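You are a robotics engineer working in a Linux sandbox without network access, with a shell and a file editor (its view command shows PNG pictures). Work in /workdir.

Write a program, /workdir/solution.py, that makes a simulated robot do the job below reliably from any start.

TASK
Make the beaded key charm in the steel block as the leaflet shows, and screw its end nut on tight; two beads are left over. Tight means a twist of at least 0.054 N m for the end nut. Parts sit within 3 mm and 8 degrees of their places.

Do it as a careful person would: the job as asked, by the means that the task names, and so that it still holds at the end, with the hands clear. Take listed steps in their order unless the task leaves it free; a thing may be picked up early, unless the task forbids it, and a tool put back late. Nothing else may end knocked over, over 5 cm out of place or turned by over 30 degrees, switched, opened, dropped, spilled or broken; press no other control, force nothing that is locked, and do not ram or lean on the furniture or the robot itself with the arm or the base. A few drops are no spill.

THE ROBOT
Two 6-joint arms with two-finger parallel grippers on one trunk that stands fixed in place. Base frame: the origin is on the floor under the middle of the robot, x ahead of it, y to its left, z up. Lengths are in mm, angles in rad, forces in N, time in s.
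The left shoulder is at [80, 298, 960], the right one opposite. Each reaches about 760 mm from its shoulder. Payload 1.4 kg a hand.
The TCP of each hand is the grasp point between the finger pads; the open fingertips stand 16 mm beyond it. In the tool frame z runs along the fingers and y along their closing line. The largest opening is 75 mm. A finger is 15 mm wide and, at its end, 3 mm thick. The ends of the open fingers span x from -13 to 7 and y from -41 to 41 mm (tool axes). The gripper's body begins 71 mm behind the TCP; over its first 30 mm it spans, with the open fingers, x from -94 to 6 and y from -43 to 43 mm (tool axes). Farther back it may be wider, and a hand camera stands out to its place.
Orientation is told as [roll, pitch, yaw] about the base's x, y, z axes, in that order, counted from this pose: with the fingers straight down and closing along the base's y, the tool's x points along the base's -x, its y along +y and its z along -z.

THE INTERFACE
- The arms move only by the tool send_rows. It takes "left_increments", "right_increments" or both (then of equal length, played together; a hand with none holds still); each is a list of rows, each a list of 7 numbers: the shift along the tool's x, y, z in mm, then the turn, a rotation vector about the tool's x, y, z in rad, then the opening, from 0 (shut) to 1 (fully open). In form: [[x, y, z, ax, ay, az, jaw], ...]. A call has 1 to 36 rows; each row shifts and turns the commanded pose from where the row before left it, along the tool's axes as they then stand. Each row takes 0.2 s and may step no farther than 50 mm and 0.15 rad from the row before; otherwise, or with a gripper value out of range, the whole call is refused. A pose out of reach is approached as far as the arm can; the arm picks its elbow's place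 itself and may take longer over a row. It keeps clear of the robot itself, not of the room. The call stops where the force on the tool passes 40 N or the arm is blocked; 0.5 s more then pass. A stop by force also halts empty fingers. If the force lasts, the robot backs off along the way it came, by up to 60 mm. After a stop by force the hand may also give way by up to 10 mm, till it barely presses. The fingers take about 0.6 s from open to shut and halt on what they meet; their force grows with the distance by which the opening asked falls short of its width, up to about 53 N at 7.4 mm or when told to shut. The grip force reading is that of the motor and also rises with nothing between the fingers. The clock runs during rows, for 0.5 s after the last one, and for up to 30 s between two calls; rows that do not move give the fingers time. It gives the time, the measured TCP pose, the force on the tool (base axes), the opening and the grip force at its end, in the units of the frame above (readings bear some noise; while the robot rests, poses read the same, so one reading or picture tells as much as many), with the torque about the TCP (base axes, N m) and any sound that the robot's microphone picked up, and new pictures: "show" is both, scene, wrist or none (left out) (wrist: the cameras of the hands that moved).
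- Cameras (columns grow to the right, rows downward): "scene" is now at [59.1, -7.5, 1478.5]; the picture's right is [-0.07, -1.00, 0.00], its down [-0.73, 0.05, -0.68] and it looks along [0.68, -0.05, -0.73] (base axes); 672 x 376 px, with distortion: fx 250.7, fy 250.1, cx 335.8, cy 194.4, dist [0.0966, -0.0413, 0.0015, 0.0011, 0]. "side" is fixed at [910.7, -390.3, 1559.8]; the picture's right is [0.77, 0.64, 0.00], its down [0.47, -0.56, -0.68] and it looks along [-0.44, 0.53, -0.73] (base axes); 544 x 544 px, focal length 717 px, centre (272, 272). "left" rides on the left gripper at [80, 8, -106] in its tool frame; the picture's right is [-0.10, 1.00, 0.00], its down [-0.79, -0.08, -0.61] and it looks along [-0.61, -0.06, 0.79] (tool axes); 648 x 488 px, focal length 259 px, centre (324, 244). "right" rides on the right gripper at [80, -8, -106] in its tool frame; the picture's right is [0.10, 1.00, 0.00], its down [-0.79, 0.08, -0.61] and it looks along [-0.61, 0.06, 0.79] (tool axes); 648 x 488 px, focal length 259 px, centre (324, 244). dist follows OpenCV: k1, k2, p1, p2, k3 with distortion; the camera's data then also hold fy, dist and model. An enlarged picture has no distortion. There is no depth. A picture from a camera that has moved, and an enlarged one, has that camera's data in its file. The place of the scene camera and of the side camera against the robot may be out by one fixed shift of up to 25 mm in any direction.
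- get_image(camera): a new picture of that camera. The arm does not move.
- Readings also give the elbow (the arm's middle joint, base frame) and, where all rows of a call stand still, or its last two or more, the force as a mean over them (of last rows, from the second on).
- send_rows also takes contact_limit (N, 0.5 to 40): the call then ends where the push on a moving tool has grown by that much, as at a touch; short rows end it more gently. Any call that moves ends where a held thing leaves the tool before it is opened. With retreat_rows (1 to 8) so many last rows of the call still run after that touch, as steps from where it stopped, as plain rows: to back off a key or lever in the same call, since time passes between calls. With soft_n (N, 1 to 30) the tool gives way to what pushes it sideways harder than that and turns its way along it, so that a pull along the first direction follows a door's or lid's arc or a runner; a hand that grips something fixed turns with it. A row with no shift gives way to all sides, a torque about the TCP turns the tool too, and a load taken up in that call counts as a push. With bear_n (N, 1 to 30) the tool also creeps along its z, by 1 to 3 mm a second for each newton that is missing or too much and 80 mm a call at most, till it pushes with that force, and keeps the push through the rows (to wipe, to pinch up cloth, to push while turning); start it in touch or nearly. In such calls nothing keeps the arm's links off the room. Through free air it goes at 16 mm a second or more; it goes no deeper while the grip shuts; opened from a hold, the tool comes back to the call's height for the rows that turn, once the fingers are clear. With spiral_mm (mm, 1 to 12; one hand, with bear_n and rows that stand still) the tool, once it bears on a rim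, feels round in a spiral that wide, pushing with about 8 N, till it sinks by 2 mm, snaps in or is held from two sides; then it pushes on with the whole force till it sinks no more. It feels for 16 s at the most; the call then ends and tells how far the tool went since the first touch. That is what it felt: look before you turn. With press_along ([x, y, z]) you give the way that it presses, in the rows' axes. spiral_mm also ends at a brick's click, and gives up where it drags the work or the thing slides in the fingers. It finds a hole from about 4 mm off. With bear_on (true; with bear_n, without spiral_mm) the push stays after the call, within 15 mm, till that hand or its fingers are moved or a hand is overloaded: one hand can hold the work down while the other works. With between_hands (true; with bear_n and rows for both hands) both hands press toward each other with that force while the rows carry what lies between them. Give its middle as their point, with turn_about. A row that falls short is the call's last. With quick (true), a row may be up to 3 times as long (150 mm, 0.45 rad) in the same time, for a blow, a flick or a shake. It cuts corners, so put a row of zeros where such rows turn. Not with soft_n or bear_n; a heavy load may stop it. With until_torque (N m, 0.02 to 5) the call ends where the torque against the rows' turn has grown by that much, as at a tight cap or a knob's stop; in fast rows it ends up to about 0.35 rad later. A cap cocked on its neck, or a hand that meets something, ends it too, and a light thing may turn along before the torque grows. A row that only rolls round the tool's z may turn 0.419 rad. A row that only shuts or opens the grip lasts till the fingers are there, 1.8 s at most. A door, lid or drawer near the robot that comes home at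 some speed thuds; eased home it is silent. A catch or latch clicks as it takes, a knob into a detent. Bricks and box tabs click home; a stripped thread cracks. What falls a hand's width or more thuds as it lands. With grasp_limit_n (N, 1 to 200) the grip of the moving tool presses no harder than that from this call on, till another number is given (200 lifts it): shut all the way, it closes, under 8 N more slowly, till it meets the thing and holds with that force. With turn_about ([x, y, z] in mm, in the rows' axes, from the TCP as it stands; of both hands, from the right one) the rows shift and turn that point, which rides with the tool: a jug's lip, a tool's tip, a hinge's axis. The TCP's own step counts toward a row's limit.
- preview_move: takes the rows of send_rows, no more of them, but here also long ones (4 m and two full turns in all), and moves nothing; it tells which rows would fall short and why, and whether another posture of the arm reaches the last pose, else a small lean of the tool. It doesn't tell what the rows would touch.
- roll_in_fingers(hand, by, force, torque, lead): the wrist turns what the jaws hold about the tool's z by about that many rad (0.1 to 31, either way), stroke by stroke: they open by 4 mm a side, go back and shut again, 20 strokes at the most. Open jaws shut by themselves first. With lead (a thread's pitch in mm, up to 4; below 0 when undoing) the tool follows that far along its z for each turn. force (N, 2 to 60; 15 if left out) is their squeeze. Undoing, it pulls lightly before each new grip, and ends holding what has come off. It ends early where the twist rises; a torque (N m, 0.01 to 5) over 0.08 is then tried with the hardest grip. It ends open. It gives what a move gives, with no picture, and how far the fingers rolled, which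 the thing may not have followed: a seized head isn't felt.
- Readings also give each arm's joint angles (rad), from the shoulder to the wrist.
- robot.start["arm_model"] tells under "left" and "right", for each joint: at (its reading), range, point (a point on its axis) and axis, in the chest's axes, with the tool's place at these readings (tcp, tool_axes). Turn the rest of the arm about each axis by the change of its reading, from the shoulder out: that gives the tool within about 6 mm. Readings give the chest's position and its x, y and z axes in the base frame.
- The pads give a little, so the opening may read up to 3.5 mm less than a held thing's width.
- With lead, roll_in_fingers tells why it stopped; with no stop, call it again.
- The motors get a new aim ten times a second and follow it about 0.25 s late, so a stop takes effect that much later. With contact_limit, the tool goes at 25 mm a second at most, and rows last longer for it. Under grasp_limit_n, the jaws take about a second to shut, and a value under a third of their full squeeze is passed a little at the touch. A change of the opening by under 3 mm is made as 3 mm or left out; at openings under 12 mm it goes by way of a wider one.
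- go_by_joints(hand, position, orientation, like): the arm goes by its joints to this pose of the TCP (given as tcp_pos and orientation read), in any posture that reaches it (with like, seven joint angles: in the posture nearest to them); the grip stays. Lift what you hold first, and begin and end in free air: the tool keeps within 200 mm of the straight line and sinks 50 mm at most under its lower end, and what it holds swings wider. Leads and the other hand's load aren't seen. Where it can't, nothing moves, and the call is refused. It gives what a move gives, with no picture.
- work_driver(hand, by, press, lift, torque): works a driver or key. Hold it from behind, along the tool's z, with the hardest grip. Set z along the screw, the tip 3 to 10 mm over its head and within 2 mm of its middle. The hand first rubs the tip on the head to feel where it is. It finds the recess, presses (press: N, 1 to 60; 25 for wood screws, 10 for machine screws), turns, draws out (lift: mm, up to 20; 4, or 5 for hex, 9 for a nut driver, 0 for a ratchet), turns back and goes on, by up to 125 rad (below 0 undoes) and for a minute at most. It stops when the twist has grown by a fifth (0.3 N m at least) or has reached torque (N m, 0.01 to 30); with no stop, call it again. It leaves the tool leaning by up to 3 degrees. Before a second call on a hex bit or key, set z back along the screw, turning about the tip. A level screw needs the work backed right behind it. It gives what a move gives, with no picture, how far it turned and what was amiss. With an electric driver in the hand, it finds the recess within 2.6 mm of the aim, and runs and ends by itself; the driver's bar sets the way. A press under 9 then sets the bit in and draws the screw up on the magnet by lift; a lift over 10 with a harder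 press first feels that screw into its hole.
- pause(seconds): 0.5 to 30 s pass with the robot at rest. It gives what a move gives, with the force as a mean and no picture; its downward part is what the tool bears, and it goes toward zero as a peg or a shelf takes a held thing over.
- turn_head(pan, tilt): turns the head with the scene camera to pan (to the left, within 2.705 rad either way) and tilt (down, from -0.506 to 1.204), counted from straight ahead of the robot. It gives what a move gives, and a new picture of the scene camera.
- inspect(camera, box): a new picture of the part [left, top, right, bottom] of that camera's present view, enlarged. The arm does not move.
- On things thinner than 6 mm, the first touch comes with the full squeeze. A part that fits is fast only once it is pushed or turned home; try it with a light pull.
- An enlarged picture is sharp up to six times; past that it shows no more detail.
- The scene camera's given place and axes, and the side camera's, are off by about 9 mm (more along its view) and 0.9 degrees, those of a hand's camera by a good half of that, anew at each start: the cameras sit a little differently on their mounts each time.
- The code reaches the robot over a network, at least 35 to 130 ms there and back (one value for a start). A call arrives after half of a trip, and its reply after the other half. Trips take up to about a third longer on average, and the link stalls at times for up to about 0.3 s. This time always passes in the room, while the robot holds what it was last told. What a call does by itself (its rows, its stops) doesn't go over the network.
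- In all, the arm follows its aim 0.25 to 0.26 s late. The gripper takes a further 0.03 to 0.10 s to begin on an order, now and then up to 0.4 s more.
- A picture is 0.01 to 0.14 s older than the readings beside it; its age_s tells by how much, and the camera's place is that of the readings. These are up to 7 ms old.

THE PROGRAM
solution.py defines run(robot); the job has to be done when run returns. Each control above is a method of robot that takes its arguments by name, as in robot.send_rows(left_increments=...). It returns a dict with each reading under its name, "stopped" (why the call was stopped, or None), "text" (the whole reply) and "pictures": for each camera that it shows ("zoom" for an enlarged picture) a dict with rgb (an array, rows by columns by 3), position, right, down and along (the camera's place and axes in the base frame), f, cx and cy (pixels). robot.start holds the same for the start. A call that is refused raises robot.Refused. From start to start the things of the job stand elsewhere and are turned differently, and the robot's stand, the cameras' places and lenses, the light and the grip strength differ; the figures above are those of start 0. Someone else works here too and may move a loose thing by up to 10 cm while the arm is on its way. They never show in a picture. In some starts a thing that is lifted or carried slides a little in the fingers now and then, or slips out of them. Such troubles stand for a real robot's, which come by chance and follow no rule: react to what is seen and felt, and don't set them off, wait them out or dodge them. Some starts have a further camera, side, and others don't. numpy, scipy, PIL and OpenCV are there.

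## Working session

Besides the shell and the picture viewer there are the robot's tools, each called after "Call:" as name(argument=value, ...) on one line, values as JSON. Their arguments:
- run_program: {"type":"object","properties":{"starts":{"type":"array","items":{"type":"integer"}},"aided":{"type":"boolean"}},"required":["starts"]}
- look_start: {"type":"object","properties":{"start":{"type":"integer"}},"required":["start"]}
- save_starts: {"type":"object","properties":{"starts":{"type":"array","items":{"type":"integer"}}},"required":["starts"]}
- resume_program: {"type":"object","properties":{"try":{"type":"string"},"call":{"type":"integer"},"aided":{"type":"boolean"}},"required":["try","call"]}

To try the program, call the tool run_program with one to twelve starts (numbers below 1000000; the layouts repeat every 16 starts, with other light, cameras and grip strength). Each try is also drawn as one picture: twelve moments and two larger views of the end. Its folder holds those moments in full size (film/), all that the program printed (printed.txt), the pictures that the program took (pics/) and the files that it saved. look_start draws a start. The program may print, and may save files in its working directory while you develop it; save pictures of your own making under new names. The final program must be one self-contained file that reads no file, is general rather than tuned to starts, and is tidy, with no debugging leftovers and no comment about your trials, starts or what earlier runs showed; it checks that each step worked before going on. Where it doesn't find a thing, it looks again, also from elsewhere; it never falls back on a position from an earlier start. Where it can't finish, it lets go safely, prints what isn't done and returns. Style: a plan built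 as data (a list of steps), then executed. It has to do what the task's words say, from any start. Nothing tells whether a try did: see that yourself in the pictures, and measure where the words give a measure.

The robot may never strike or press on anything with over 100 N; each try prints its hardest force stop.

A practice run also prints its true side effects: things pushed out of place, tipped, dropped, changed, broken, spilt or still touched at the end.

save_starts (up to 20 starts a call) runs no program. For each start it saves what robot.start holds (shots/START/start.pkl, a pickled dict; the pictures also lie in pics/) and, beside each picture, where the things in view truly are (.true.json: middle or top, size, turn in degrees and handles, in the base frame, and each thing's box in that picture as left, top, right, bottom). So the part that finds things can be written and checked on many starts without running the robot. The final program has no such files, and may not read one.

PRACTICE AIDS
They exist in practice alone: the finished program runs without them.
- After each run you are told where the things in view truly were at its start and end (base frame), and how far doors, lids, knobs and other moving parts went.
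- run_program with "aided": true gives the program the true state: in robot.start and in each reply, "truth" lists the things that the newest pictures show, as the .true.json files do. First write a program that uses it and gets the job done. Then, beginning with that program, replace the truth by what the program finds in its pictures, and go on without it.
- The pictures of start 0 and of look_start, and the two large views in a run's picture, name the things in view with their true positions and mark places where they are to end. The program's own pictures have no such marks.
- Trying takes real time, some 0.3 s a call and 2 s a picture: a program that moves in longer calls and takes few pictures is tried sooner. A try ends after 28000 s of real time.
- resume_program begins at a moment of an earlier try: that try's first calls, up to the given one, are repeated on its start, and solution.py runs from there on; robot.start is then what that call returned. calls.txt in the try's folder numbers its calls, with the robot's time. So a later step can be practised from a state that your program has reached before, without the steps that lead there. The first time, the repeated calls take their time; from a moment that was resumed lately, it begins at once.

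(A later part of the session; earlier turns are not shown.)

```bash
cd /workdir; cat src/50_calibration.py src/60_room.py src/70_arm.py
```

```text
# ---------------------------------------------------------------------------------- measuring the robot

FINGER_OUTLINE = np.array([(-31.5, 0, -19), (-17.5, -0.3, 0), (-5.6, 0, 16), (6, 0, 16), (6, 1.9, 15.9), (8, 6.4, -14.4),
                           (10, 14, -35)]) + [0, FULL_OPENING / 2, 0]
OPEN_FINGERS = Shape([], [Edges.along((FINGER_OUTLINE * [1, s, 1])[::s], unit(EYE[0] - UP), 1.0, True) for s in (1, -1)])
HEAD_SPREAD = np.array([15, 15, 22, 0.016, 0.016, 0.016])
LANDMARK_SPREAD = np.array([40, 40, 0.1])


def find_eye(pictures, given):
    """The camera's pose on the tool, from the open fingers, which stay dark in all of its pictures."""
    view = View.of({**pictures[0], 'rgb': np.max([p['rgb'] for p in pictures], 0)}, given)
    depths = Pose(np.arange(-16, 17, 4)[:, None] * unit(given.p))
    scores, poses = search(view.patch(np.zeros(3), (170, 100), 1.8), OPEN_FINGERS, depths, 16)
    start = poses[scores.argmax()]
    x, (found,) = fit([(view, OPEN_FINGERS)], lambda x: [start.nudged(x)], (4, 4, 4, 0.003, 0.001, 0.003), (4, 3, 2, 1.5))
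    if found.support(start.nudged(x)) < 0.4 * found.length:
        raise Trouble('the fingers are not made out in the pictures')
    return start.nudged(x).inverse() @ given


def beyond_fingers(picture, pose):
    """A whole picture of a hand's camera, without the part where the hand itself is."""
    view = View.of(picture, pose)
    view.free[205:, 120:550] = 0
    return view


def fit_landmarks(view, landmarks, reaches, start=Pose(np.zeros(3))):
    """Matches all landmarks in one picture; start is the motion that takes them to where it shows them."""
    def poses(x):
        moved = start @ view.pose.nudged(x[:6]) @ view.pose.inverse()
        return [moved @ slid(pose, x[6 + 3 * k:9 + 3 * k]) for k, (_, pose) in enumerate(landmarks)]

    spread = np.r_[10, 10, 10, 0.03, 0.03, 0.03, np.tile([1.0, 1.0, 0.005], len(landmarks))]
    x, matches = fit([(view, shape) for shape, _ in landmarks], poses, spread, reaches)
    return matches, np.array([m.support(pose) for m, pose in zip(matches, poses(x))])


def register(view, landmarks):
    """Matches the landmarks in a hand's picture whose pose is only roughly known."""
    block = landmarks[0][1]
    together = Shape([pose.place(shape.solids[0]) - block.p for shape, pose in landmarks], step=9.0, dark=True)
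    pitch, yaw, roll, ahead = grid(rad([-7, 0, 7]), rad([-7, 0, 7]), rad(np.arange(-9, 10, 3)), (-25, 0, 25))
    cameras = view.pose @ Pose(ahead[:, None] * UP, turn(np.stack([pitch, yaw, roll], 1)))
    coarse = view.patch(view.pose.at([0, -150, 300]), (760, 300), 0.45, view.pose.R)
    scores, poses = search(coarse, together, cameras @ view.pose.inverse() @ Pose(block.p), 30)
    tries = [fit_landmarks(view, landmarks, (7, 5, 3, 2, 1.5), poses[k] @ Pose(-block.p)) for k in np.argsort(-scores)[:5]]
    return max(tries, key=lambda t: t[1].sum())


@dataclass
class Sighting:
    """The landmarks as one picture shows them: from the head (side None), or from an arm at the joint angles q."""
    side: str
    q: np.ndarray
    given: Pose
    matches: list


def adjust(sightings, landmarks, arms):
    """The landmarks, the head camera's error and the arms' calibrations that agree best with all sightings."""
    sides = list(arms)
    sizes = np.cumsum([6, 3 * len(landmarks)] + [len(Calibration.SPREAD)] * len(sides))[:-1]

    def unpack(x):
        head, steps, *errors = np.split(x, sizes)
        placed = [(shape, slid(pose, step)) for (shape, pose), step in zip(landmarks, steps.reshape(-1, 3))]
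        return placed, head, {side: Calibration(side, arms[side].eye, e) for side, e in zip(sides, errors)}

    def misses(x):
        placed, head, fitted = unpack(x)
        found = []
        for s in sightings:
            back = (fitted[s.side].camera(s.q) if s.side else s.given.nudged(head)).inverse()
            found.append(np.concatenate([m.misses(m.view.pose @ back @ pose) for m, (_, pose) in zip(s.matches, placed)]))
        return found

    weights = [np.concatenate([m.weight for m in s.matches]) / 50 for s in sightings]
    spread = np.concatenate([HEAD_SPREAD, np.tile(LANDMARK_SPREAD, len(landmarks))] + [Calibration.SPREAD] * len(sides))
    x = np.zeros(len(spread))
    for noise in (20, 6, 2, 1, 1):
        x = solve(lambda x: np.concatenate(misses(x)), np.concatenate(weights), x, spread, noise, rounds=1)
    return *unpack(x), np.array([(w * (np.abs(m) < 1.5)).sum() for m, w in zip(misses(x), weights)])


# ---------------------------------------------------------------------------------- what is where

# Across a finger, from its tip back: z, least x, greatest x, thickness (tool axes).
FINGER = np.array([(16, -5.5, 6, 2), (10, -11, 6.5, 3), (3, -17, 7, 4), (-5, -24, 7.5, 5), (-15, -34, 8, 6.5),
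                   (-28, -49, 9.5, 12), (-42, -72, 11, 18), (-56, -95, 12, 26), (-70, -95, 12, 30)], float)
# The rest of the hand as balls: x, y, z, radius.
HAND = np.array([(x, y, -88, 20) for x in (-80, -55, -30, -5) for y in (-40, 0, 40)]
                + [(-44, 0, z, 34) for z in (-120, -150, -180)] + [(x, 0, -122, 16) for x in (5, 30, 55)]
                + [(86, y, -117, 19) for y in (-8, 8)], float)
LINK_RADIUS = 42.0
TRUNK = [[0, 0, 0, 190, 400, 0, 885], [0, 0, 0, 0, 0, 70, 2000]]


def finger_points(rows, opening, side, step):
    return np.array([(x, side * (opening / 2 + y), z) for z, low, high, thickness in rows
                     for x in np.linspace(low, high, int((high - low) / step(z)) + 2) for y in (0, thickness)])


def finger_solids(opening, side):
    return [finger_points(rows, opening, side, lambda z: 100) for rows in (FINGER[:5], FINGER[4:])]


@lru_cache
def hand_balls(opening):
    fingers = np.concatenate([finger_points(FINGER, opening, side, lambda z: 7 + (16 - z) / 4) for side in (1, -1)])
    return np.concatenate([np.c_[fingers, np.clip(-fingers[:, 2] / 15, 0, 4)], HAND])


def gaps(points, prisms):
    """How far points are from prisms that stand on the floor: x, y, heading, half length and width, rounding, top."""
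    x, y, angle, length, width, rounding, top = np.asarray(prisms, np.float32).T
    points = points.astype(np.float32)[..., None, :]
    dx, dy = points[..., 0] - x, points[..., 1] - y
    a, b = np.abs(dx * np.cos(angle) + dy * np.sin(angle)) - length, np.abs(dy * np.cos(angle) - dx * np.sin(angle)) - width
    beside = np.hypot(np.maximum(a, 0), np.maximum(b, 0)) + np.minimum(np.maximum(a, b), 0) - rounding
    above = points[..., 2] - top
    return (np.hypot(np.maximum(beside, 0), np.maximum(above, 0)) + np.minimum(np.maximum(beside, above), 0)).min(-1)


def box(pose, length, width, height):
    return [*pose.p[:2], heading(pose.R[:, 0]), length / 2, width / 2, 0, TABLE + height]


def post(place, radius, top):
    return [*place[:2], 0, 0, 0, radius, top]


@dataclass(eq=False)
class Part:
    """A part on the table, or in a hand (then its pose is in the tool's axes)."""
    kind: Kind
    pose: Pose

    def prisms(self):
        if self.kind is BAR:
            return [post(p, 9 if z < 10 else 4, p[2] + 4) for z in range(-12, 114, 10) for p in [self.pose.at(z * UP)]]
        points = self.pose.place(self.kind.points)
        return [post(self.pose.p, norm((points - self.pose.p)[:, :2]).max(), points[:, 2].max())]

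    @property
    def standing(self):
        return self.kind is BAR and self.pose.z[2] > 0.9

    @property
    def middle(self):
        return self.pose.at(45 * UP * (self.kind is BAR))

    def balls(self):
        if self.kind is BAR:
            return np.array([(*self.pose.at(z * UP), 9 if z < 10 else 3) for z in range(-8, 114, 12)])
        return np.array([(*self.pose.p, norm(self.kind.points).max())])


@dataclass
class Room:
    """The things as they were last seen. stack lists what is in the block, from the bar up."""
    landmarks: list = field(default_factory=list)
    leaflet: Pose = None
    stand: np.ndarray = None
    parts: list = field(default_factory=list)
    strays: list = field(default_factory=list)
    stack: list = field(default_factory=list)

    @property
    def block(self):
        return self.landmarks[0][1]

    @property
    def seat(self):
        """The bar's pose when it is in the slot."""
        return self.block.moved(BLOCK_SIZE[2] * UP)

    @property
    def beads(self):
        return self.stack[1:len(BEADS) + 1]

    @property
    def filled(self):
        """How high the beads reach over the seat."""
        return COLLAR + sum(kind.height for kind in self.beads)

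    def update_landmarks(self, found):
        """Takes over the poses of those landmarks that have been moved."""
        for k, (shape, known) in enumerate(self.landmarks):
            seen = min((pose for other, pose in found if other is shape), key=lambda pose: norm(pose.p - known.p))
            if norm(seen.p - known.p) > 5 or abs(dot(seen.R[:, 0], known.R[:, 1])) > 0.05:
                self.landmarks[k] = shape, seen

    def board_under(self, point):
        return min((pose for _, pose in self.landmarks[1:]), key=lambda pose: norm(pose.p - point))

    def place_of(self, kind):
        """The pose that the next part will have."""
        height = ROD + NUT_ENDS + THREAD_TURNS * PITCH if kind is NUT else self.filled + kind.height / 2
        return self.seat.moved(UP * height * (kind is not BAR))

    def ground(self, margin=0.0):
        """The table and the boards, these made wider by a margin."""
        size = np.add(BOARD_SIZE, [2 * margin, 2 * margin, 0])
        return [[0, 0, 0, 3000, 3000, 0, TABLE]] + [box(pose, *size) for _, pose in self.landmarks[1:]]

    def level(self, points):
        """The height of the table or board under points."""
        on_board = gaps(points * [1, 1, 0], self.ground()[1:]) < -1.5
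        return TABLE + BOARD_SIZE[2] * on_board

    def resting(self, kind, pose):
        """The pose lowered or raised until the part just lies on the ground."""
        points = pose.place(kind.points)
        return pose.moved((self.level(points) - points[..., 2]).max(-1)[..., None] * UP)

    def grounded(self, kind, seen, doubt):
        """Where on the last line of sight a part lies, by its size (good to doubt mm), the other views and the ground."""
        R = seen.poses.R[0]
        if kind is not BAR and abs(R[2, 2]) > np.cos(rad(9)):
            R = swing(R[:, 2], np.sign(R[2, 2]) * UP) @ R
        places = Pose(seen.poses.p[-1] + np.arange(-30, 30, 0.25)[:, None] * seen.sights[-1], R)
        off = places.p[:, None] - seen.poses.p
        along = dot(off, seen.sights)
        misfit = ((along / doubt) ** 2 + dot(off, off) - along ** 2).sum(1)
        height = (places.p - self.resting(kind, places).p)[:, 2]
        return places[(misfit + np.minimum((height / 1.2) ** 2, 9)).argmin()]

    def grey(self, views):
        """The colour of the bare table in these views."""
        x, y = grid(np.arange(-150, 111, 10), np.arange(-400, 401, 10))
        points = self.block.p + np.stack([x, y, 0 * x], 1)
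        points = points[gaps(points, self.ground()[1:]) > 12]
        return np.median(np.concatenate([sample(view.rgb, view.project(points))[view.shows(points)] for view in views]), 0)

    def obstacles(self, without=None):
        """All that stands on the ground, the robot's trunk, and fences to both sides."""
        prisms = TRUNK + [[0, 1080 * s, 0, 2000, 500, 0, 2000] for s in (1, -1)]
        if self.landmarks:
            prisms.append(box(self.block, *BLOCK_SIZE))
        if not self.parts:
            prisms += [box(pose, *BOARD_SIZE[:2], 150) for _, pose in self.landmarks[1:] if not self.stack]
        if self.leaflet is not None:
            prisms += [box(self.leaflet @ Pose([back + 90, 0, 0]), 180, 430, height)
                       for back, height in ((-3, 30), (5, 90), (22, 160), (42, 290))]
        if self.stand is not None:
            prisms.append(box(Pose(self.stand, self.board_under(self.stand).R), 32, 16, 18))
        if self.stack:
            prisms += [post(self.seat.p, 2.5, self.seat.p[2] + ROD)]
            heights = self.seat.p[2] + COLLAR + np.cumsum([0] + [kind.height for kind in self.stack[1:]])
            prisms += [post(self.seat.p, max(kind.width / 2, 8), top) for kind, top in zip(self.stack, heights)]
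        prisms += [post(place, 12, TABLE + 26) for place in self.strays]
        return prisms + [prism for part in self.parts if part is not without for prism in part.prisms()]

    def rod_top(self):
        """The upper end of the rod with the beads that are near it; its origin is the rod's tip."""
        solids, low = [], COLLAR - ROD
        for kind in self.beads:
            if low > -45:
                solids += [solid + (low + kind.height / 2) * UP for solid in kind.shape.solids]
            low += kind.height
        return Shape(solids + [rod(max(low, -40), 0)] * (NUT not in self.stack))

    def backdrop(self):
        """The solids that a search of the table has to leave out."""
        solids = [self.block.place(BLOCK.solids[0])]
        if self.leaflet is not None:
            solids.append(self.leaflet.place(np.array([(0, 210, 0), (0, -210, 0), (90, 210, 290), (90, -210, 290)], float)))
        if self.stack:
            solids += [self.seat.place(lathe([(14, 0), (14, self.filled)])), self.seat.place(rod(0))]
        return solids


# ---------------------------------------------------------------------------------- moving an arm

MOST_ROWS = 36
ROW_SHIFT, ROW_TURN = 38.0, 0.13
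JOINT_LAG = np.array([2.0, 5.8, 3.3, 4.0, 4.4, 3.3]) / 1000


class Slipped(Trouble):
    """The part has left the fingers."""


def read_pose(reply, side):
    roll, pitch, yaw = reply[side + '_orientation']
    return Pose(reply[side + '_tcp_pos'], about(2, yaw) @ about(1, pitch) @ about(0, roll) @ DOWNWARD)


def zoom_box(lens, uv, least):
    """The box of a camera's picture, of the same shape as the whole, that takes in these pixels."""
    size = np.array(lens['rgb'].shape[1::-1], float)
    share = np.clip(((uv.max(0) - uv.min(0)) / size).max(), least / size[0], 1)
    corner = np.clip((uv.max(0) + uv.min(0) - share * size) / 2, 0, (1 - share) * size)
    return [int(v) for v in np.r_[corner, corner + share * size]]


def around(point, radius):
    return point + radius * np.r_[EYE, -EYE]


class Arm:
    """One arm with its hand and camera. Poses are true ones, unless they are called read or sent."""

    def __init__(self, robot, side, room):
        self.robot, self.side, self.room = robot, side, room
        self.other = self.held = None
        self.failures = []
        picture = robot.start['pictures'][side]
        self.lens = picture
        self.calibration = Calibration(side, read_pose(robot.start, side).inverse() @ camera_pose(picture))
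        self.grey = None
        self.jaw = robot.start[side + '_opening']
        self.note(robot.start)
        self.anchor()

    def note(self, reply):
        self.read = read_pose(reply, self.side)
        self.q = joints_for(self.side, self.read)
        self.opening, self.squeeze = reply[self.side + '_opening'], reply[self.side + '_finger_force']
        self.moment = np.array(reply[self.side + '_moment'])

    def anchor(self):
        """Takes the arm to be commanded to where it is."""
        self.sent, self.target = self.read, self.tool

    @property
    def tool(self):
        return self.calibration.tool(self.q)

    @property
    def camera(self):
        return self.calibration.camera(self.q)

    @property
    def load(self):
        return self.tool @ self.held.pose

    def grips(self, kind):
        return self.squeeze > 2.5 and self.opening > 0.25 * kind.thinnest

    def command(self, path, pace=1.0, still=1, **options):
        """Runs through a list of joint angles, leading each joint by as much as friction holds it back."""
        rows = []
        for before, q in zip([self.q, *path], path):
            start, end = self.sent, tool_at(self.side, q + JOINT_LAG * np.clip((q - before) / 0.003, -1, 1))
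            count = int(max(norm(end.p - start.p) / ROW_SHIFT, norm(turn_of(start.R.T @ end.R)) / ROW_TURN) / pace) + 1
            for k in range(1, count + 1):
                pose = start.toward(end, k / count)
                step, self.sent = self.sent.inverse() @ pose, pose
                rows.append([*step.p, *turn_of(step.R)])
            self.target = self.calibration.tool(q)
        rows = [[*map(float, row), float(np.clip(self.jaw / FULL_OPENING, 0, 1))] for row in rows + [[0] * 6] * still]
        for first in range(0, len(rows), MOST_ROWS):
            reply = self.robot.send_rows(**{self.side + '_increments': rows[first:first + MOST_ROWS]}, **options)
            self.note(reply)
            if reply['stopped']:
                self.anchor()
            if self.held and not self.grips(self.held.kind):
                name, self.held = self.held.kind.name, None
                raise Slipped(f'the {name} has slipped from the fingers')
            if reply['stopped']:
                if 'until_torque' in options:
                    return reply
                raise Trouble(f'the {self.side} arm was stopped: {reply["stopped"]}')
        return reply

    def move(self, *poses, **options):
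        """Moves straight from pose to pose."""
        path = [self.calibration.joints(pose) for pose in poses]
        if any(joint_room(q) < -0.02 for q in path):
            raise Trouble(f'the {self.side} arm cannot reach there')
        if self.distance_to_other(np.array(path), self.opening, self.held).min() < 12:
            self.other.park()
        return self.command(path, **options)

    def steer(self, way=np.zeros(3)):
        """Makes up, in the coming commands, for a share of the tool's present lag, except along the way."""
        lag = self.target.p - self.tool.p
        self.sent = Pose(self.sent.p - 0.3 * (lag - way * dot(lag, way)),
                         turn(0.3 * turn_of(self.tool.R @ self.target.R.T)) @ self.sent.R)

    def settle(self, goal, within):
        """Moves straight to a pose in free air, and again if the tool comes to rest too far from it."""
        for _ in range(4):
            self.move(goal, still=0)
            self.steer()
            if norm(goal.p - self.tool.p) < within and norm(turn_of(goal.R @ self.tool.R.T)) < 0.015:
                break

    def creep(self, goal, way, step, guided=0.0, press=4.0):
        """Goes along the way to the goal in short steps, steered by the readings but for the last guided mm.

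        Gives the distance that is left, if something holds the tool back by press mm.
        """
        for _ in range(40):
            left, lag = dot(goal.p - self.tool.p, way), dot(self.target.p - self.tool.p, way)
            if left < 0.8 or lag > press:
                break
            self.move(goal.moved(way * (lag - left + min(step, left))), still=0)
            if dot(goal.p - self.tool.p, way) > guided:
                self.steer(way)
        return left

    def circle(self, radius, twist):
        """Rubs the held part round its place in two circles, turning it to and fro by twist degrees."""
        middle, angles = self.target, np.linspace(0, 4 * np.pi, 17)
        turned = middle.turned(about(2, rad(twist) * np.sin(1.5 * angles)), self.load.p)
        self.move(*turned.moved(radius * about(2, angles)[..., 0]), middle)

    def open(self, opening):
        self.held, self.jaw = None, min(opening, FULL_OPENING)
        self.command([], still=2)

    def close(self, force):
        self.jaw = 0.0
        self.command([], still=2, grasp_limit_n=force)

    # ------------------------------------------------------------------ keeping clear

    def balls(self, q, opening, held=None):
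        """The forearm, the hand and what it holds as balls, at these joint angles: centres and radii."""
        local = hand_balls(round(opening))
        local = local if held is None else np.concatenate([local, held.balls()])
        (_, elbow, wrist, flange), _ = arm_chain(self.side, q + self.calibration.offsets)
        links = np.stack([elbow + share * (wrist - elbow) for share in (0, 0.25, 0.5, 0.75, 1)] + [flange], -2)
        return (np.concatenate([self.calibration.tool(q).place(local[:, :3]), links], -2),
                np.r_[local[:, 3], np.full(6, LINK_RADIUS)])

    def clearance(self, q, prisms, opening, held=None):
        centres, radii = self.balls(q, opening, held)
        return (gaps(centres, prisms) - radii).min(-1)

    def distance_to_other(self, q, opening, held=None):
        centres, radii = self.balls(q, opening, held)
        theirs, their_radii = self.other.balls(self.other.q, self.other.opening, self.other.held)
        apart = cdist(centres.reshape(-1, 3), theirs) - their_radii
        return (apart.min(1).reshape(centres.shape[:-1]) - radii).min(-1)

    def leg(self, start, end):
        """Joint angles from start to end, about a row apart."""
        a, b = tool_at(self.side, start), tool_at(self.side, end)
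        size = max(np.abs(end - start).max() / 0.11, norm(b.p - a.p) / 30, norm(turn_of(a.R.T @ b.R)) / 0.11)
        return start + np.linspace(0, 1, int(size) + 2)[1:, None] * (end - start)

    def route(self, end):
        """A path of joint angles to end that keeps clear of everything: straight, or by way of raised poses."""
        prisms, opening = self.room.ground() + self.room.obstacles(), max(self.opening, self.jaw)

        def room_at(q):
            return np.minimum(self.clearance(q, prisms, opening, self.held), self.distance_to_other(q, opening, self.held) - 12)

        def detours(q):
            tool = self.calibration.tool(q)
            up, back = grid((35, 70, 120, 180), (0, 60, 130))
            outward = unit((tool.p - arm_base(self.side)) * [1, 1, 0])
            raised = self.calibration.joints(tool.moved(up[:, None] * UP - back[:, None] * outward))
            return [q] + list(raised[joint_room(raised) > 0.03])

        ends = [(tool_at(self.side, q).p, room_at(q)) for q in (self.q, end)]
        if ends[1][1] < 0:
            return None

        @lru_cache(None)
        def clear(start, stop):
            path = self.leg(np.array(start), np.array(stop))
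            path = np.concatenate([path, (path + np.r_[[start], path[:-1]]) / 2])
            tips = tool_at(self.side, path).p
            needed = np.minimum(16, np.min([room - 1.5 + 0.15 * np.maximum(norm(tips - p) - 35, 0) for p, room in ends], 0))
            return bool((room_at(path) >= needed).all())

        ready = self.calibration.joints(Pose([290, 300 * SIDES[self.side], 1010], hand(0.0, 0.4)))
        routes = [[self.q, a, *via, b, end] for a in detours(self.q) for b in detours(end) for via in ([], [ready])]
        for stops in sorted(routes, key=lambda stops: np.abs(np.diff(stops, axis=0)).max(1).sum()):
            legs = [(a, b) for a, b in zip(stops, stops[1:]) if a is not b]
            if all(clear(tuple(a), tuple(b)) for a, b in legs):
                return np.concatenate([self.leg(a, b) for a, b in legs])
        return None

    def travel(self, goal, jaw=None, **options):
        """Takes the tool to a pose through free air; the other arm makes way if it has to."""
        end = self.calibration.joints(goal)
        if joint_room(end) < 0:
            raise Trouble(f'the {self.side} arm cannot reach there')
        self.jaw = self.jaw if jaw is None else jaw
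        path = self.route(end)
        if path is None and not self.other.held and not self.other.parked:
            self.other.park()
            path = self.route(end)
        if path is None:
            raise Trouble(f'the {self.side} arm finds no free way')
        reply = self.command(path, **options)
        self.steer()
        return reply

    @property
    def parking(self):
        return Pose([235, 440 * SIDES[self.side], 1000], DOWNWARD)

    @property
    def parked(self):
        return norm(self.tool.p - self.parking.p) < 40

    def park(self):
        if not self.parked:
            path = self.route(self.calibration.joints(self.parking))
            if path is None:
                raise Trouble(f'the {self.side} arm finds no free way back')
            self.command(path)

    # ------------------------------------------------------------------ looking

    def view(self, picture):
        """A picture of this hand's camera, without the hand's own fingers and the other hand's nearer one."""
        view = View.of(picture, self.camera)
        nearer = np.sign(self.other.tool.local(view.pose.p)[1])
        view.cover([self.tool.place(solid) for side in (1, -1) for solid in finger_solids(self.opening, side)], 0.5)
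        return view.cover([self.other.tool.place(solid) for solid in finger_solids(self.other.opening, nearer)], 1.5)

    def faces(self, point):
        """Whether a point is near, and in the part of the picture beyond the fingertips."""
        u, v, depth = self.camera.local(point)
        return 0 < depth < 330 and abs(u / depth) < 0.7 and -0.8 < v / depth < -0.15

    def sees_colour(self, kind, seen):
        """Whether the last view, one of this hand, shows the colour of that kind of part."""
        return kind is BAR or colour_misfit(kind, colour_at(seen.views[-1], seen.poses.p[-1], self.grey)) < 5

    def photo(self, points):
        """An enlarged picture of these points."""
        uv = View.of(self.lens, self.camera).project(points)
        return self.view(self.robot.inspect(camera=self.side, box=zoom_box(self.lens, uv, 108))['pictures']['zoom'])


class Head:
    """The head and its camera; error is how that camera truly sits against its given pose."""

    def __init__(self, robot):
        self.robot, self.error = robot, np.zeros(6)
        self.lens = self.aimed = None

    def aim(self, pan, tilt):
        if self.aimed != (pan, tilt):
            self.aimed, self.lens = (pan, tilt), self.robot.turn_head(pan=pan, tilt=tilt)['pictures']['scene']

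    @property
    def given(self):
        return camera_pose(self.lens)

    def photo(self, point, width):
        """An enlarged picture round a point; width is that of the view over its distance."""
        lens, pose = self.lens, self.given.nudged(self.error)
        flat = pose.local(point)[:2] / pose.local(point)[2]
        flat = flat * np.polyval([lens['dist'][1], lens['dist'][0], 1], dot(flat, flat))
        part = zoom_box(lens, lens['f'] * flat[None] + [lens['cx'], lens['cy']], width * lens['f'])
        return View.of(self.robot.inspect(camera='scene', box=part)['pictures']['zoom'], pose)
```

```bash
cd /workdir; cat src/80_plan.py
```

```text
# ---------------------------------------------------------------------------------- choosing grips and poses

# Where between the fingers the middle of a part may lie, from the safest hold to the shallowest (tool axes).
HOLDS = np.array([(0, 0, 9), (1, 0, 11), (2, 0, 12.5), (3.3, 0, 14), (4.3, 0, 15)])
HOLD_COST = np.array([0, 0.1, 0.4, 1.0, 2.2])
FLIP = Pose(np.zeros(3), about(0, np.pi))
HOVER = 11.0
RELAY_COST = 3.5
FIRST_TURN = rad(70)


def reach_cost(arm, tool):
    """What speaks against a pose of the tool: joints near their limits, and poses nearby where something went wrong."""
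    room = joint_room(arm.calibration.joints(tool))
    again = sum(np.exp(-(norm(tool.p - failed.p) / 90) ** 2 - ((tool.R - failed.R) ** 2).sum((-1, -2)) / 0.3) for failed in arm.failures)
    return np.where(room > 0.07, excess(-room, -0.3, 0.17) + again, np.inf)


def excess(value, free, scale):
    return (np.maximum(value - free, 0) / scale) ** 2


def lean_of(tool):
    return np.degrees(np.arctan2(-tool.R[..., 2, 0], -tool.R[..., 2, 2]))


def low_end(kind):
    """How far under its origin a part ends."""
    return -kind.points[:, 2].min()


def closing_lines(part):
    """The ways to close on a part: tool axes, the point between the fingers, the width there and a cost."""
    kind, pose = part.kind, part.pose
    level = swing(UP, unit(pose.z + [1e-6, 0, 0])) @ about(2, heading(pose.z))
    across = level @ hand(*grid(rad(np.arange(0, 360, 10)), rad(np.arange(-180, 180, 7.5))))
    if kind is BAR:
        return [(across, pose.at(z * UP), kind.width, cost) for z, cost in ((48, 0), (90, 2))]
    flip, spin = grid(rad([90, -90]), rad(np.arange(0, 360, 15)))
    return [(across, pose.p, 2 * norm(kind.points[:, :2]).max(), 0), (level @ about(2, spin) @ about(0, flip), pose.p, kind.height, 1)]


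def grips(arm, part, ground, obstacles):
    """All ways in which an arm can take a part: the tool's poses, the openings and what speaks against each."""
    found = []
    for axes, centre, width, cost in closing_lines(part):
        axes = axes[(axes[:, 2, 2] < -0.6) & (np.abs(axes[:, 2, 1]) < 0.45)]
        axes = axes[np.isfinite(reach_cost(arm, Pose(centre - rotate(axes, HOLDS[1]), axes)))]
        tools = Pose(centre - rotate(axes[:, None], HOLDS), axes[:, None])
        cost = cost + HOLD_COST + reach_cost(arm, tools) + reach_cost(arm, tools.moved(60 * UP)) + (axes[:, None, 2, 1] / 0.2) ** 2

        def clear(tools, opening, prisms):
            balls = hand_balls(round(opening))
            return (gaps(tools.place(balls[:, :3]), prisms) - balls[:, 3]).min(-1)

        cost[clear(tools, width, ground) < 0.8] = np.inf
        best = np.arange(len(axes)), cost.argmin(1)
        tools, cost = tools[best][np.isfinite(cost[best])], cost[best][np.isfinite(cost[best])]
        for gap, narrow in ((6.5, 0), (3.5, 1.2)):
            room = np.minimum(*(clear(tools, opening, obstacles) for opening in (width, width + 2 * gap)))
            fits = (room > 1.5) & (clear(tools, width + 2 * gap, ground) > 0.5)
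            found.append((tools.p[fits], tools.R[fits], np.full(fits.sum(), width + 2 * gap),
                          (cost + narrow + excess(-room, -7, 4))[fits]))
    places, axes, openings, costs = map(np.concatenate, zip(*found))
    return Pose(places, axes), openings, costs


def deliveries(arm, kind, holds):
    """For parts that lie so in the tool: the tool's poses over the place where they go, and their costs."""
    spins = about(2, rad([0, 180] if kind is BAR else np.arange(0, 360, 10)))
    places = arm.room.seat @ Pose((HOVER + low_end(kind) + ROD * (kind is not BAR)) * UP, spins)
    if not kind.one_way:
        places = Pose(places.p[0], np.concatenate([places.R, places.R @ FLIP.R]))
    tools = places[None] @ holds.inverse()[:, None]
    cost = np.full(tools.p.shape[:-1], np.inf)
    likely = (np.abs(tools.R[..., 2, 1]) < 0.3) & (lean_of(tools) > -35) & (lean_of(tools) < 105)
    over, under = tools[likely], tools[likely].moved(-30 * UP)
    cost[likely] = (reach_cost(arm, over) + reach_cost(arm, under) + excess(np.abs(lean_of(over) - 40), 10, 20)
                    + 0.3 * ((heading(-over.R[..., 0] + over.z) / rad(40) + 1.6 * SIDES[arm.side]) ** 2)
                    + np.where(under.at(HAND[-1, :3])[:, 2] < TABLE + 40, np.inf, 0))
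    if kind is NUT:
        cost[likely] += reach_cost(arm, under.turned(about(2, -FIRST_TURN), arm.room.seat.p))
    return tools, cost


def direct_costs(arm, part, ground, obstacles):
    """The grips on a part, and what each costs with the part taken straight to its place."""
    tools, openings, costs = grips(arm, part, ground, obstacles)
    return tools, openings, costs, costs + deliveries(arm, part.kind, tools.inverse() @ part.pose)[1].min(1, initial=np.inf)


def free_spots(arm):
    """A few places on bare, even ground where the arm can put a part down."""
    room = arm.room
    x, y = grid(np.arange(-135, 61, 15), np.arange(-330, 331, 15))
    points = room.block.p + np.stack([x, y, 0 * x], 1)
    distance = norm((points - arm_base(arm.side))[:, :2])
    even = np.abs(gaps(points * [1, 1, 0], room.ground()[1:])) > 26
    space = np.minimum(gaps(points, room.obstacles()), 75)
    merit, spots = np.where(even & (space > 35), space - 0.4 * np.abs(distance - 350), -np.inf), []
    while len(spots) < 3 and np.isfinite(merit.max()):
        spots.append(points[merit.argmax()])
        merit[norm(points - spots[-1]) < 65] = -np.inf
    return [np.r_[spot[:2], room.level(spot)] for spot in spots]


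@lru_cache(maxsize=2000)
def prospect(arm, kind, spot, yaw, tilt):
    """What it will cost to take a part to its place from a spot, where its axis has this heading and tilt."""
    part = Part(kind, arm.room.resting(kind, Pose(spot, about(2, rad(yaw)) @ about(1, rad(tilt)))))
    floor = [[0, 0, 0, 3000, 3000, 0, spot[2]]]
    return direct_costs(arm, part, floor, [post(spot, 1, 0)])[3].min(initial=12.0)


def set_down(arm, kind, holds):
    """The best way to put a part down that lies in the tool in one of these ways, to take it afresh.

    Gives the cost for each of the holds, and the tool's pose.
    """
    room, axes = arm.room, hand(*grid(rad(np.arange(0, 360, 15)), rad(np.arange(-30, 46, 15))))
    best, poses = np.full(len(holds), np.inf), [None] * len(holds)
    turned = axes @ holds.R[:, None]
    tilt = degrees_between(turned[..., 2], UP)
    rest = np.round(tilt / 90) * 90
    which, how = np.nonzero((np.abs(tilt - rest) < 17) & ((rest == 90) | (kind is not BAR)))
    tilt, rest, turned = tilt[which, how], rest[which, how], turned[which, how]
    yaw = np.round(np.degrees(heading(turned[..., 2])) / 15) * 15 % (360 if kind.one_way else 180) * (rest == 90)
    balls = hand_balls(round(kind.width + 12))
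    for spot in free_spots(arm):
        tools = room.resting(kind, Pose(spot, turned)).moved(UP) @ holds[which].inverse()
        drop = np.maximum(spot[2] + 1 - (tools.place(balls[:, :3])[..., 2] - balls[:, 3]).min(-1), 0)
        tools = tools.moved(drop[:, None] * UP)
        cost = reach_cost(arm, tools) + reach_cost(arm, tools.moved(50 * UP)) + (drop / 3) ** 2 + ((tilt - rest) / 17) ** 2
        for k in np.flatnonzero(cost < 8):
            cost[k] += prospect(arm, kind, tuple(spot), yaw[k], rest[k] if kind.one_way else rest[k] % 180)
            if cost[k] < best[which[k]] and arm.clearance(arm.calibration.joints(tools[k]), room.obstacles(), kind.width + 12) > 6:
                best[which[k]], poses[which[k]] = cost[k], tools[k]
    return best, poses


@dataclass
class Grip:
    arm: Arm
    part: Part
    tool: Pose
    opening: float
    cost: float

    @property
    def way(self):
        """The direction of approach: as nearly downward as the fingers can slide past the part."""
        closing = self.tool.R[:, 1]
        return unit(closing * closing[2] - UP)

    def before(self, distance):
        return self.tool.moved(-distance * self.way)


def best_grip(arms, parts, like=None):
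    """The best grip on one of these parts, with a preference for one like an earlier choice."""
    room, options = arms[0].room, []
    found = [(arm, part, *direct_costs(arm, part, room.ground(2.5), room.obstacles(part))) for arm in arms for part in parts]
    best_direct = min(direct.min(initial=np.inf) for *_, direct in found)
    for arm, part, tools, openings, costs, totals in found:
        if best_direct > RELAY_COST + 1 and len(tools):
            some = np.argsort(costs + 0.3 * np.cos(np.arange(len(costs))))[:120]
            onward = set_down(arm, part.kind, tools[some].inverse() @ part.pose)[0]
            totals[some] = np.minimum(totals[some], costs[some] + RELAY_COST + onward)
        if like is not None and len(tools):
            totals = totals + np.minimum(2 * norm(turn_of(tools.R @ like.tool.R.T)), 1)
        totals = totals + norm(part.pose.p - arm_base(arm.side)) / 300
        options += [Grip(arm, part, tools[k], openings[k], totals[k]) for k in np.argsort(totals)[:1]]
    grip = min(options, key=lambda grip: grip.cost, default=None)
    if grip is None or not np.isfinite(grip.cost):
        raise Trouble(f'no hand can get hold of the {parts[0].kind.name}')
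    return grip


def viewpoint(arm, point, beside, angle, slope, near):
    """A pose from which the arm's camera has a free view of a point.

    It looks down by about slope degrees, and about angle degrees off the line of sight beside; near are joint angles.
    """
    yaw, lean, distance = grid(rad(np.arange(-150, 151, 10)), rad(np.arange(-15, 76, 7.5)), (200, 240, 290, 350))
    axes = hand(yaw, lean)
    sight = rotate(axes, about(1, rad(-21))[:, 2])
    tools = Pose(point - distance[:, None] * sight - rotate(axes, arm.calibration.eye.p), axes)
    q = arm.calibration.joints(tools)
    cost = (reach_cost(arm, tools) + ((degrees_between(sight, beside) - angle) / 11) ** 2 + ((distance - 200) / 90) ** 2
            + ((90 - degrees_between(sight, -UP) - slope) / 15) ** 2 + np.nan_to_num(np.abs(q - near).max(1)))
    prisms = arm.room.ground() + arm.room.obstacles()
    order = np.argsort(cost)[:min(np.isfinite(cost).sum(), 400)]
    for k in order:
        line = point - np.arange(45, distance[k], 12)[:, None] * sight[k]
        theirs, radii = arm.other.balls(arm.other.q, arm.other.opening)
        if (arm.clearance(q[k], prisms, arm.jaw) > 22 and gaps(line, prisms).min() > 11
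                and (not arm.other.held or arm.distance_to_other(q[k], arm.jaw) > 35 and (cdist(line, theirs) - radii).min() > 13)):
            return tools[k]
    raise Trouble(f'the {arm.side} hand finds no free view')


def stations(arm, count=6):
    """Joint angles of very different poses, high over the table, from which the camera shows the block and a board."""
    sign, block = SIDES[arm.side], arm.room.block.p
    board = max((pose.p for _, pose in arm.room.landmarks[1:]), key=lambda p: sign * p[1])
    x, y, z, yaw, lean, roll = grid(np.arange(240, 481, 40), sign * np.arange(-40, 321, 60), (945, 1010),
                                    rad(np.arange(-120, 121, 20)), rad(np.arange(0, 61, 15)), rad([-15, 0, 15]))
    tools = Pose(np.stack([x, y, z], 1), hand(yaw, lean, roll))
    q, cameras = arm.calibration.joints(tools), tools @ arm.calibration.eye
    usable = (joint_room(q) > 0.15) & (x < block[0] + 20)
    for point, margin in ((block, 0.17), (board, 0.13)):
        local = cameras.inverse().at(point)
        u, v = (local[:, :2] / local[:, 2:]).T
        usable &= (local[:, 2] > 0) & (np.abs(u) < 1) & (np.abs(v + 0.55) < 0.39 - margin) & (norm(local) < 430)
        usable &= unit(point - cameras.p)[:, 2] < -0.5
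    usable[usable] = arm.clearance(q[usable], arm.room.obstacles(), FULL_OPENING) > 25
    q, weight = q[usable], np.array([1.5, 1.5, 1.5, 1, 1, 0.6])
    if len(q) < count:
        raise Trouble(f'the {arm.side} hand cannot be brought to see the block')
    chosen, tour = [q[norm((q - q.mean(0)) * weight).argmax()]], [arm.q]
    while len(chosen) < count:
        chosen.append(q[cdist(q * weight, np.array(chosen) * weight).min(1).argmax()])
    while chosen:
        tour.append(chosen.pop(np.abs(np.array(chosen) - tour[-1]).max(1).argmin()))
    return tour[1:]


def stroke(arm, nut):
    """The tool's pose at the start of the longest clockwise stroke that the arm can make on the nut, and its angle."""
    step, prisms, options = rad(5), arm.room.ground() + arm.room.obstacles(), []
    for lean in (42, 35, 50, 25):
        axes = hand(np.arange(np.pi, -np.pi, -step), rad(lean))
        tools = Pose(nut - rotate(axes, [0, 0, 10.5]), axes)
        q = arm.calibration.joints(tools)
        usable = joint_room(q) > 0.14
        usable[usable] = arm.clearance(q[usable], prisms, 40) > 9
        ends = np.flatnonzero(np.diff(np.r_[0, usable, 0])).reshape(-1, 2)
        for first, last in ends:
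            spare = max(last - first - 27, 0)
            options.append((tools[first + spare // 2], (last - first - 1 - spare) * step, abs(lean - 42) / 60))
    if not options:
        return None, 0.0
    return max(options, key=lambda option: option[1] - option[2])[:2]
```

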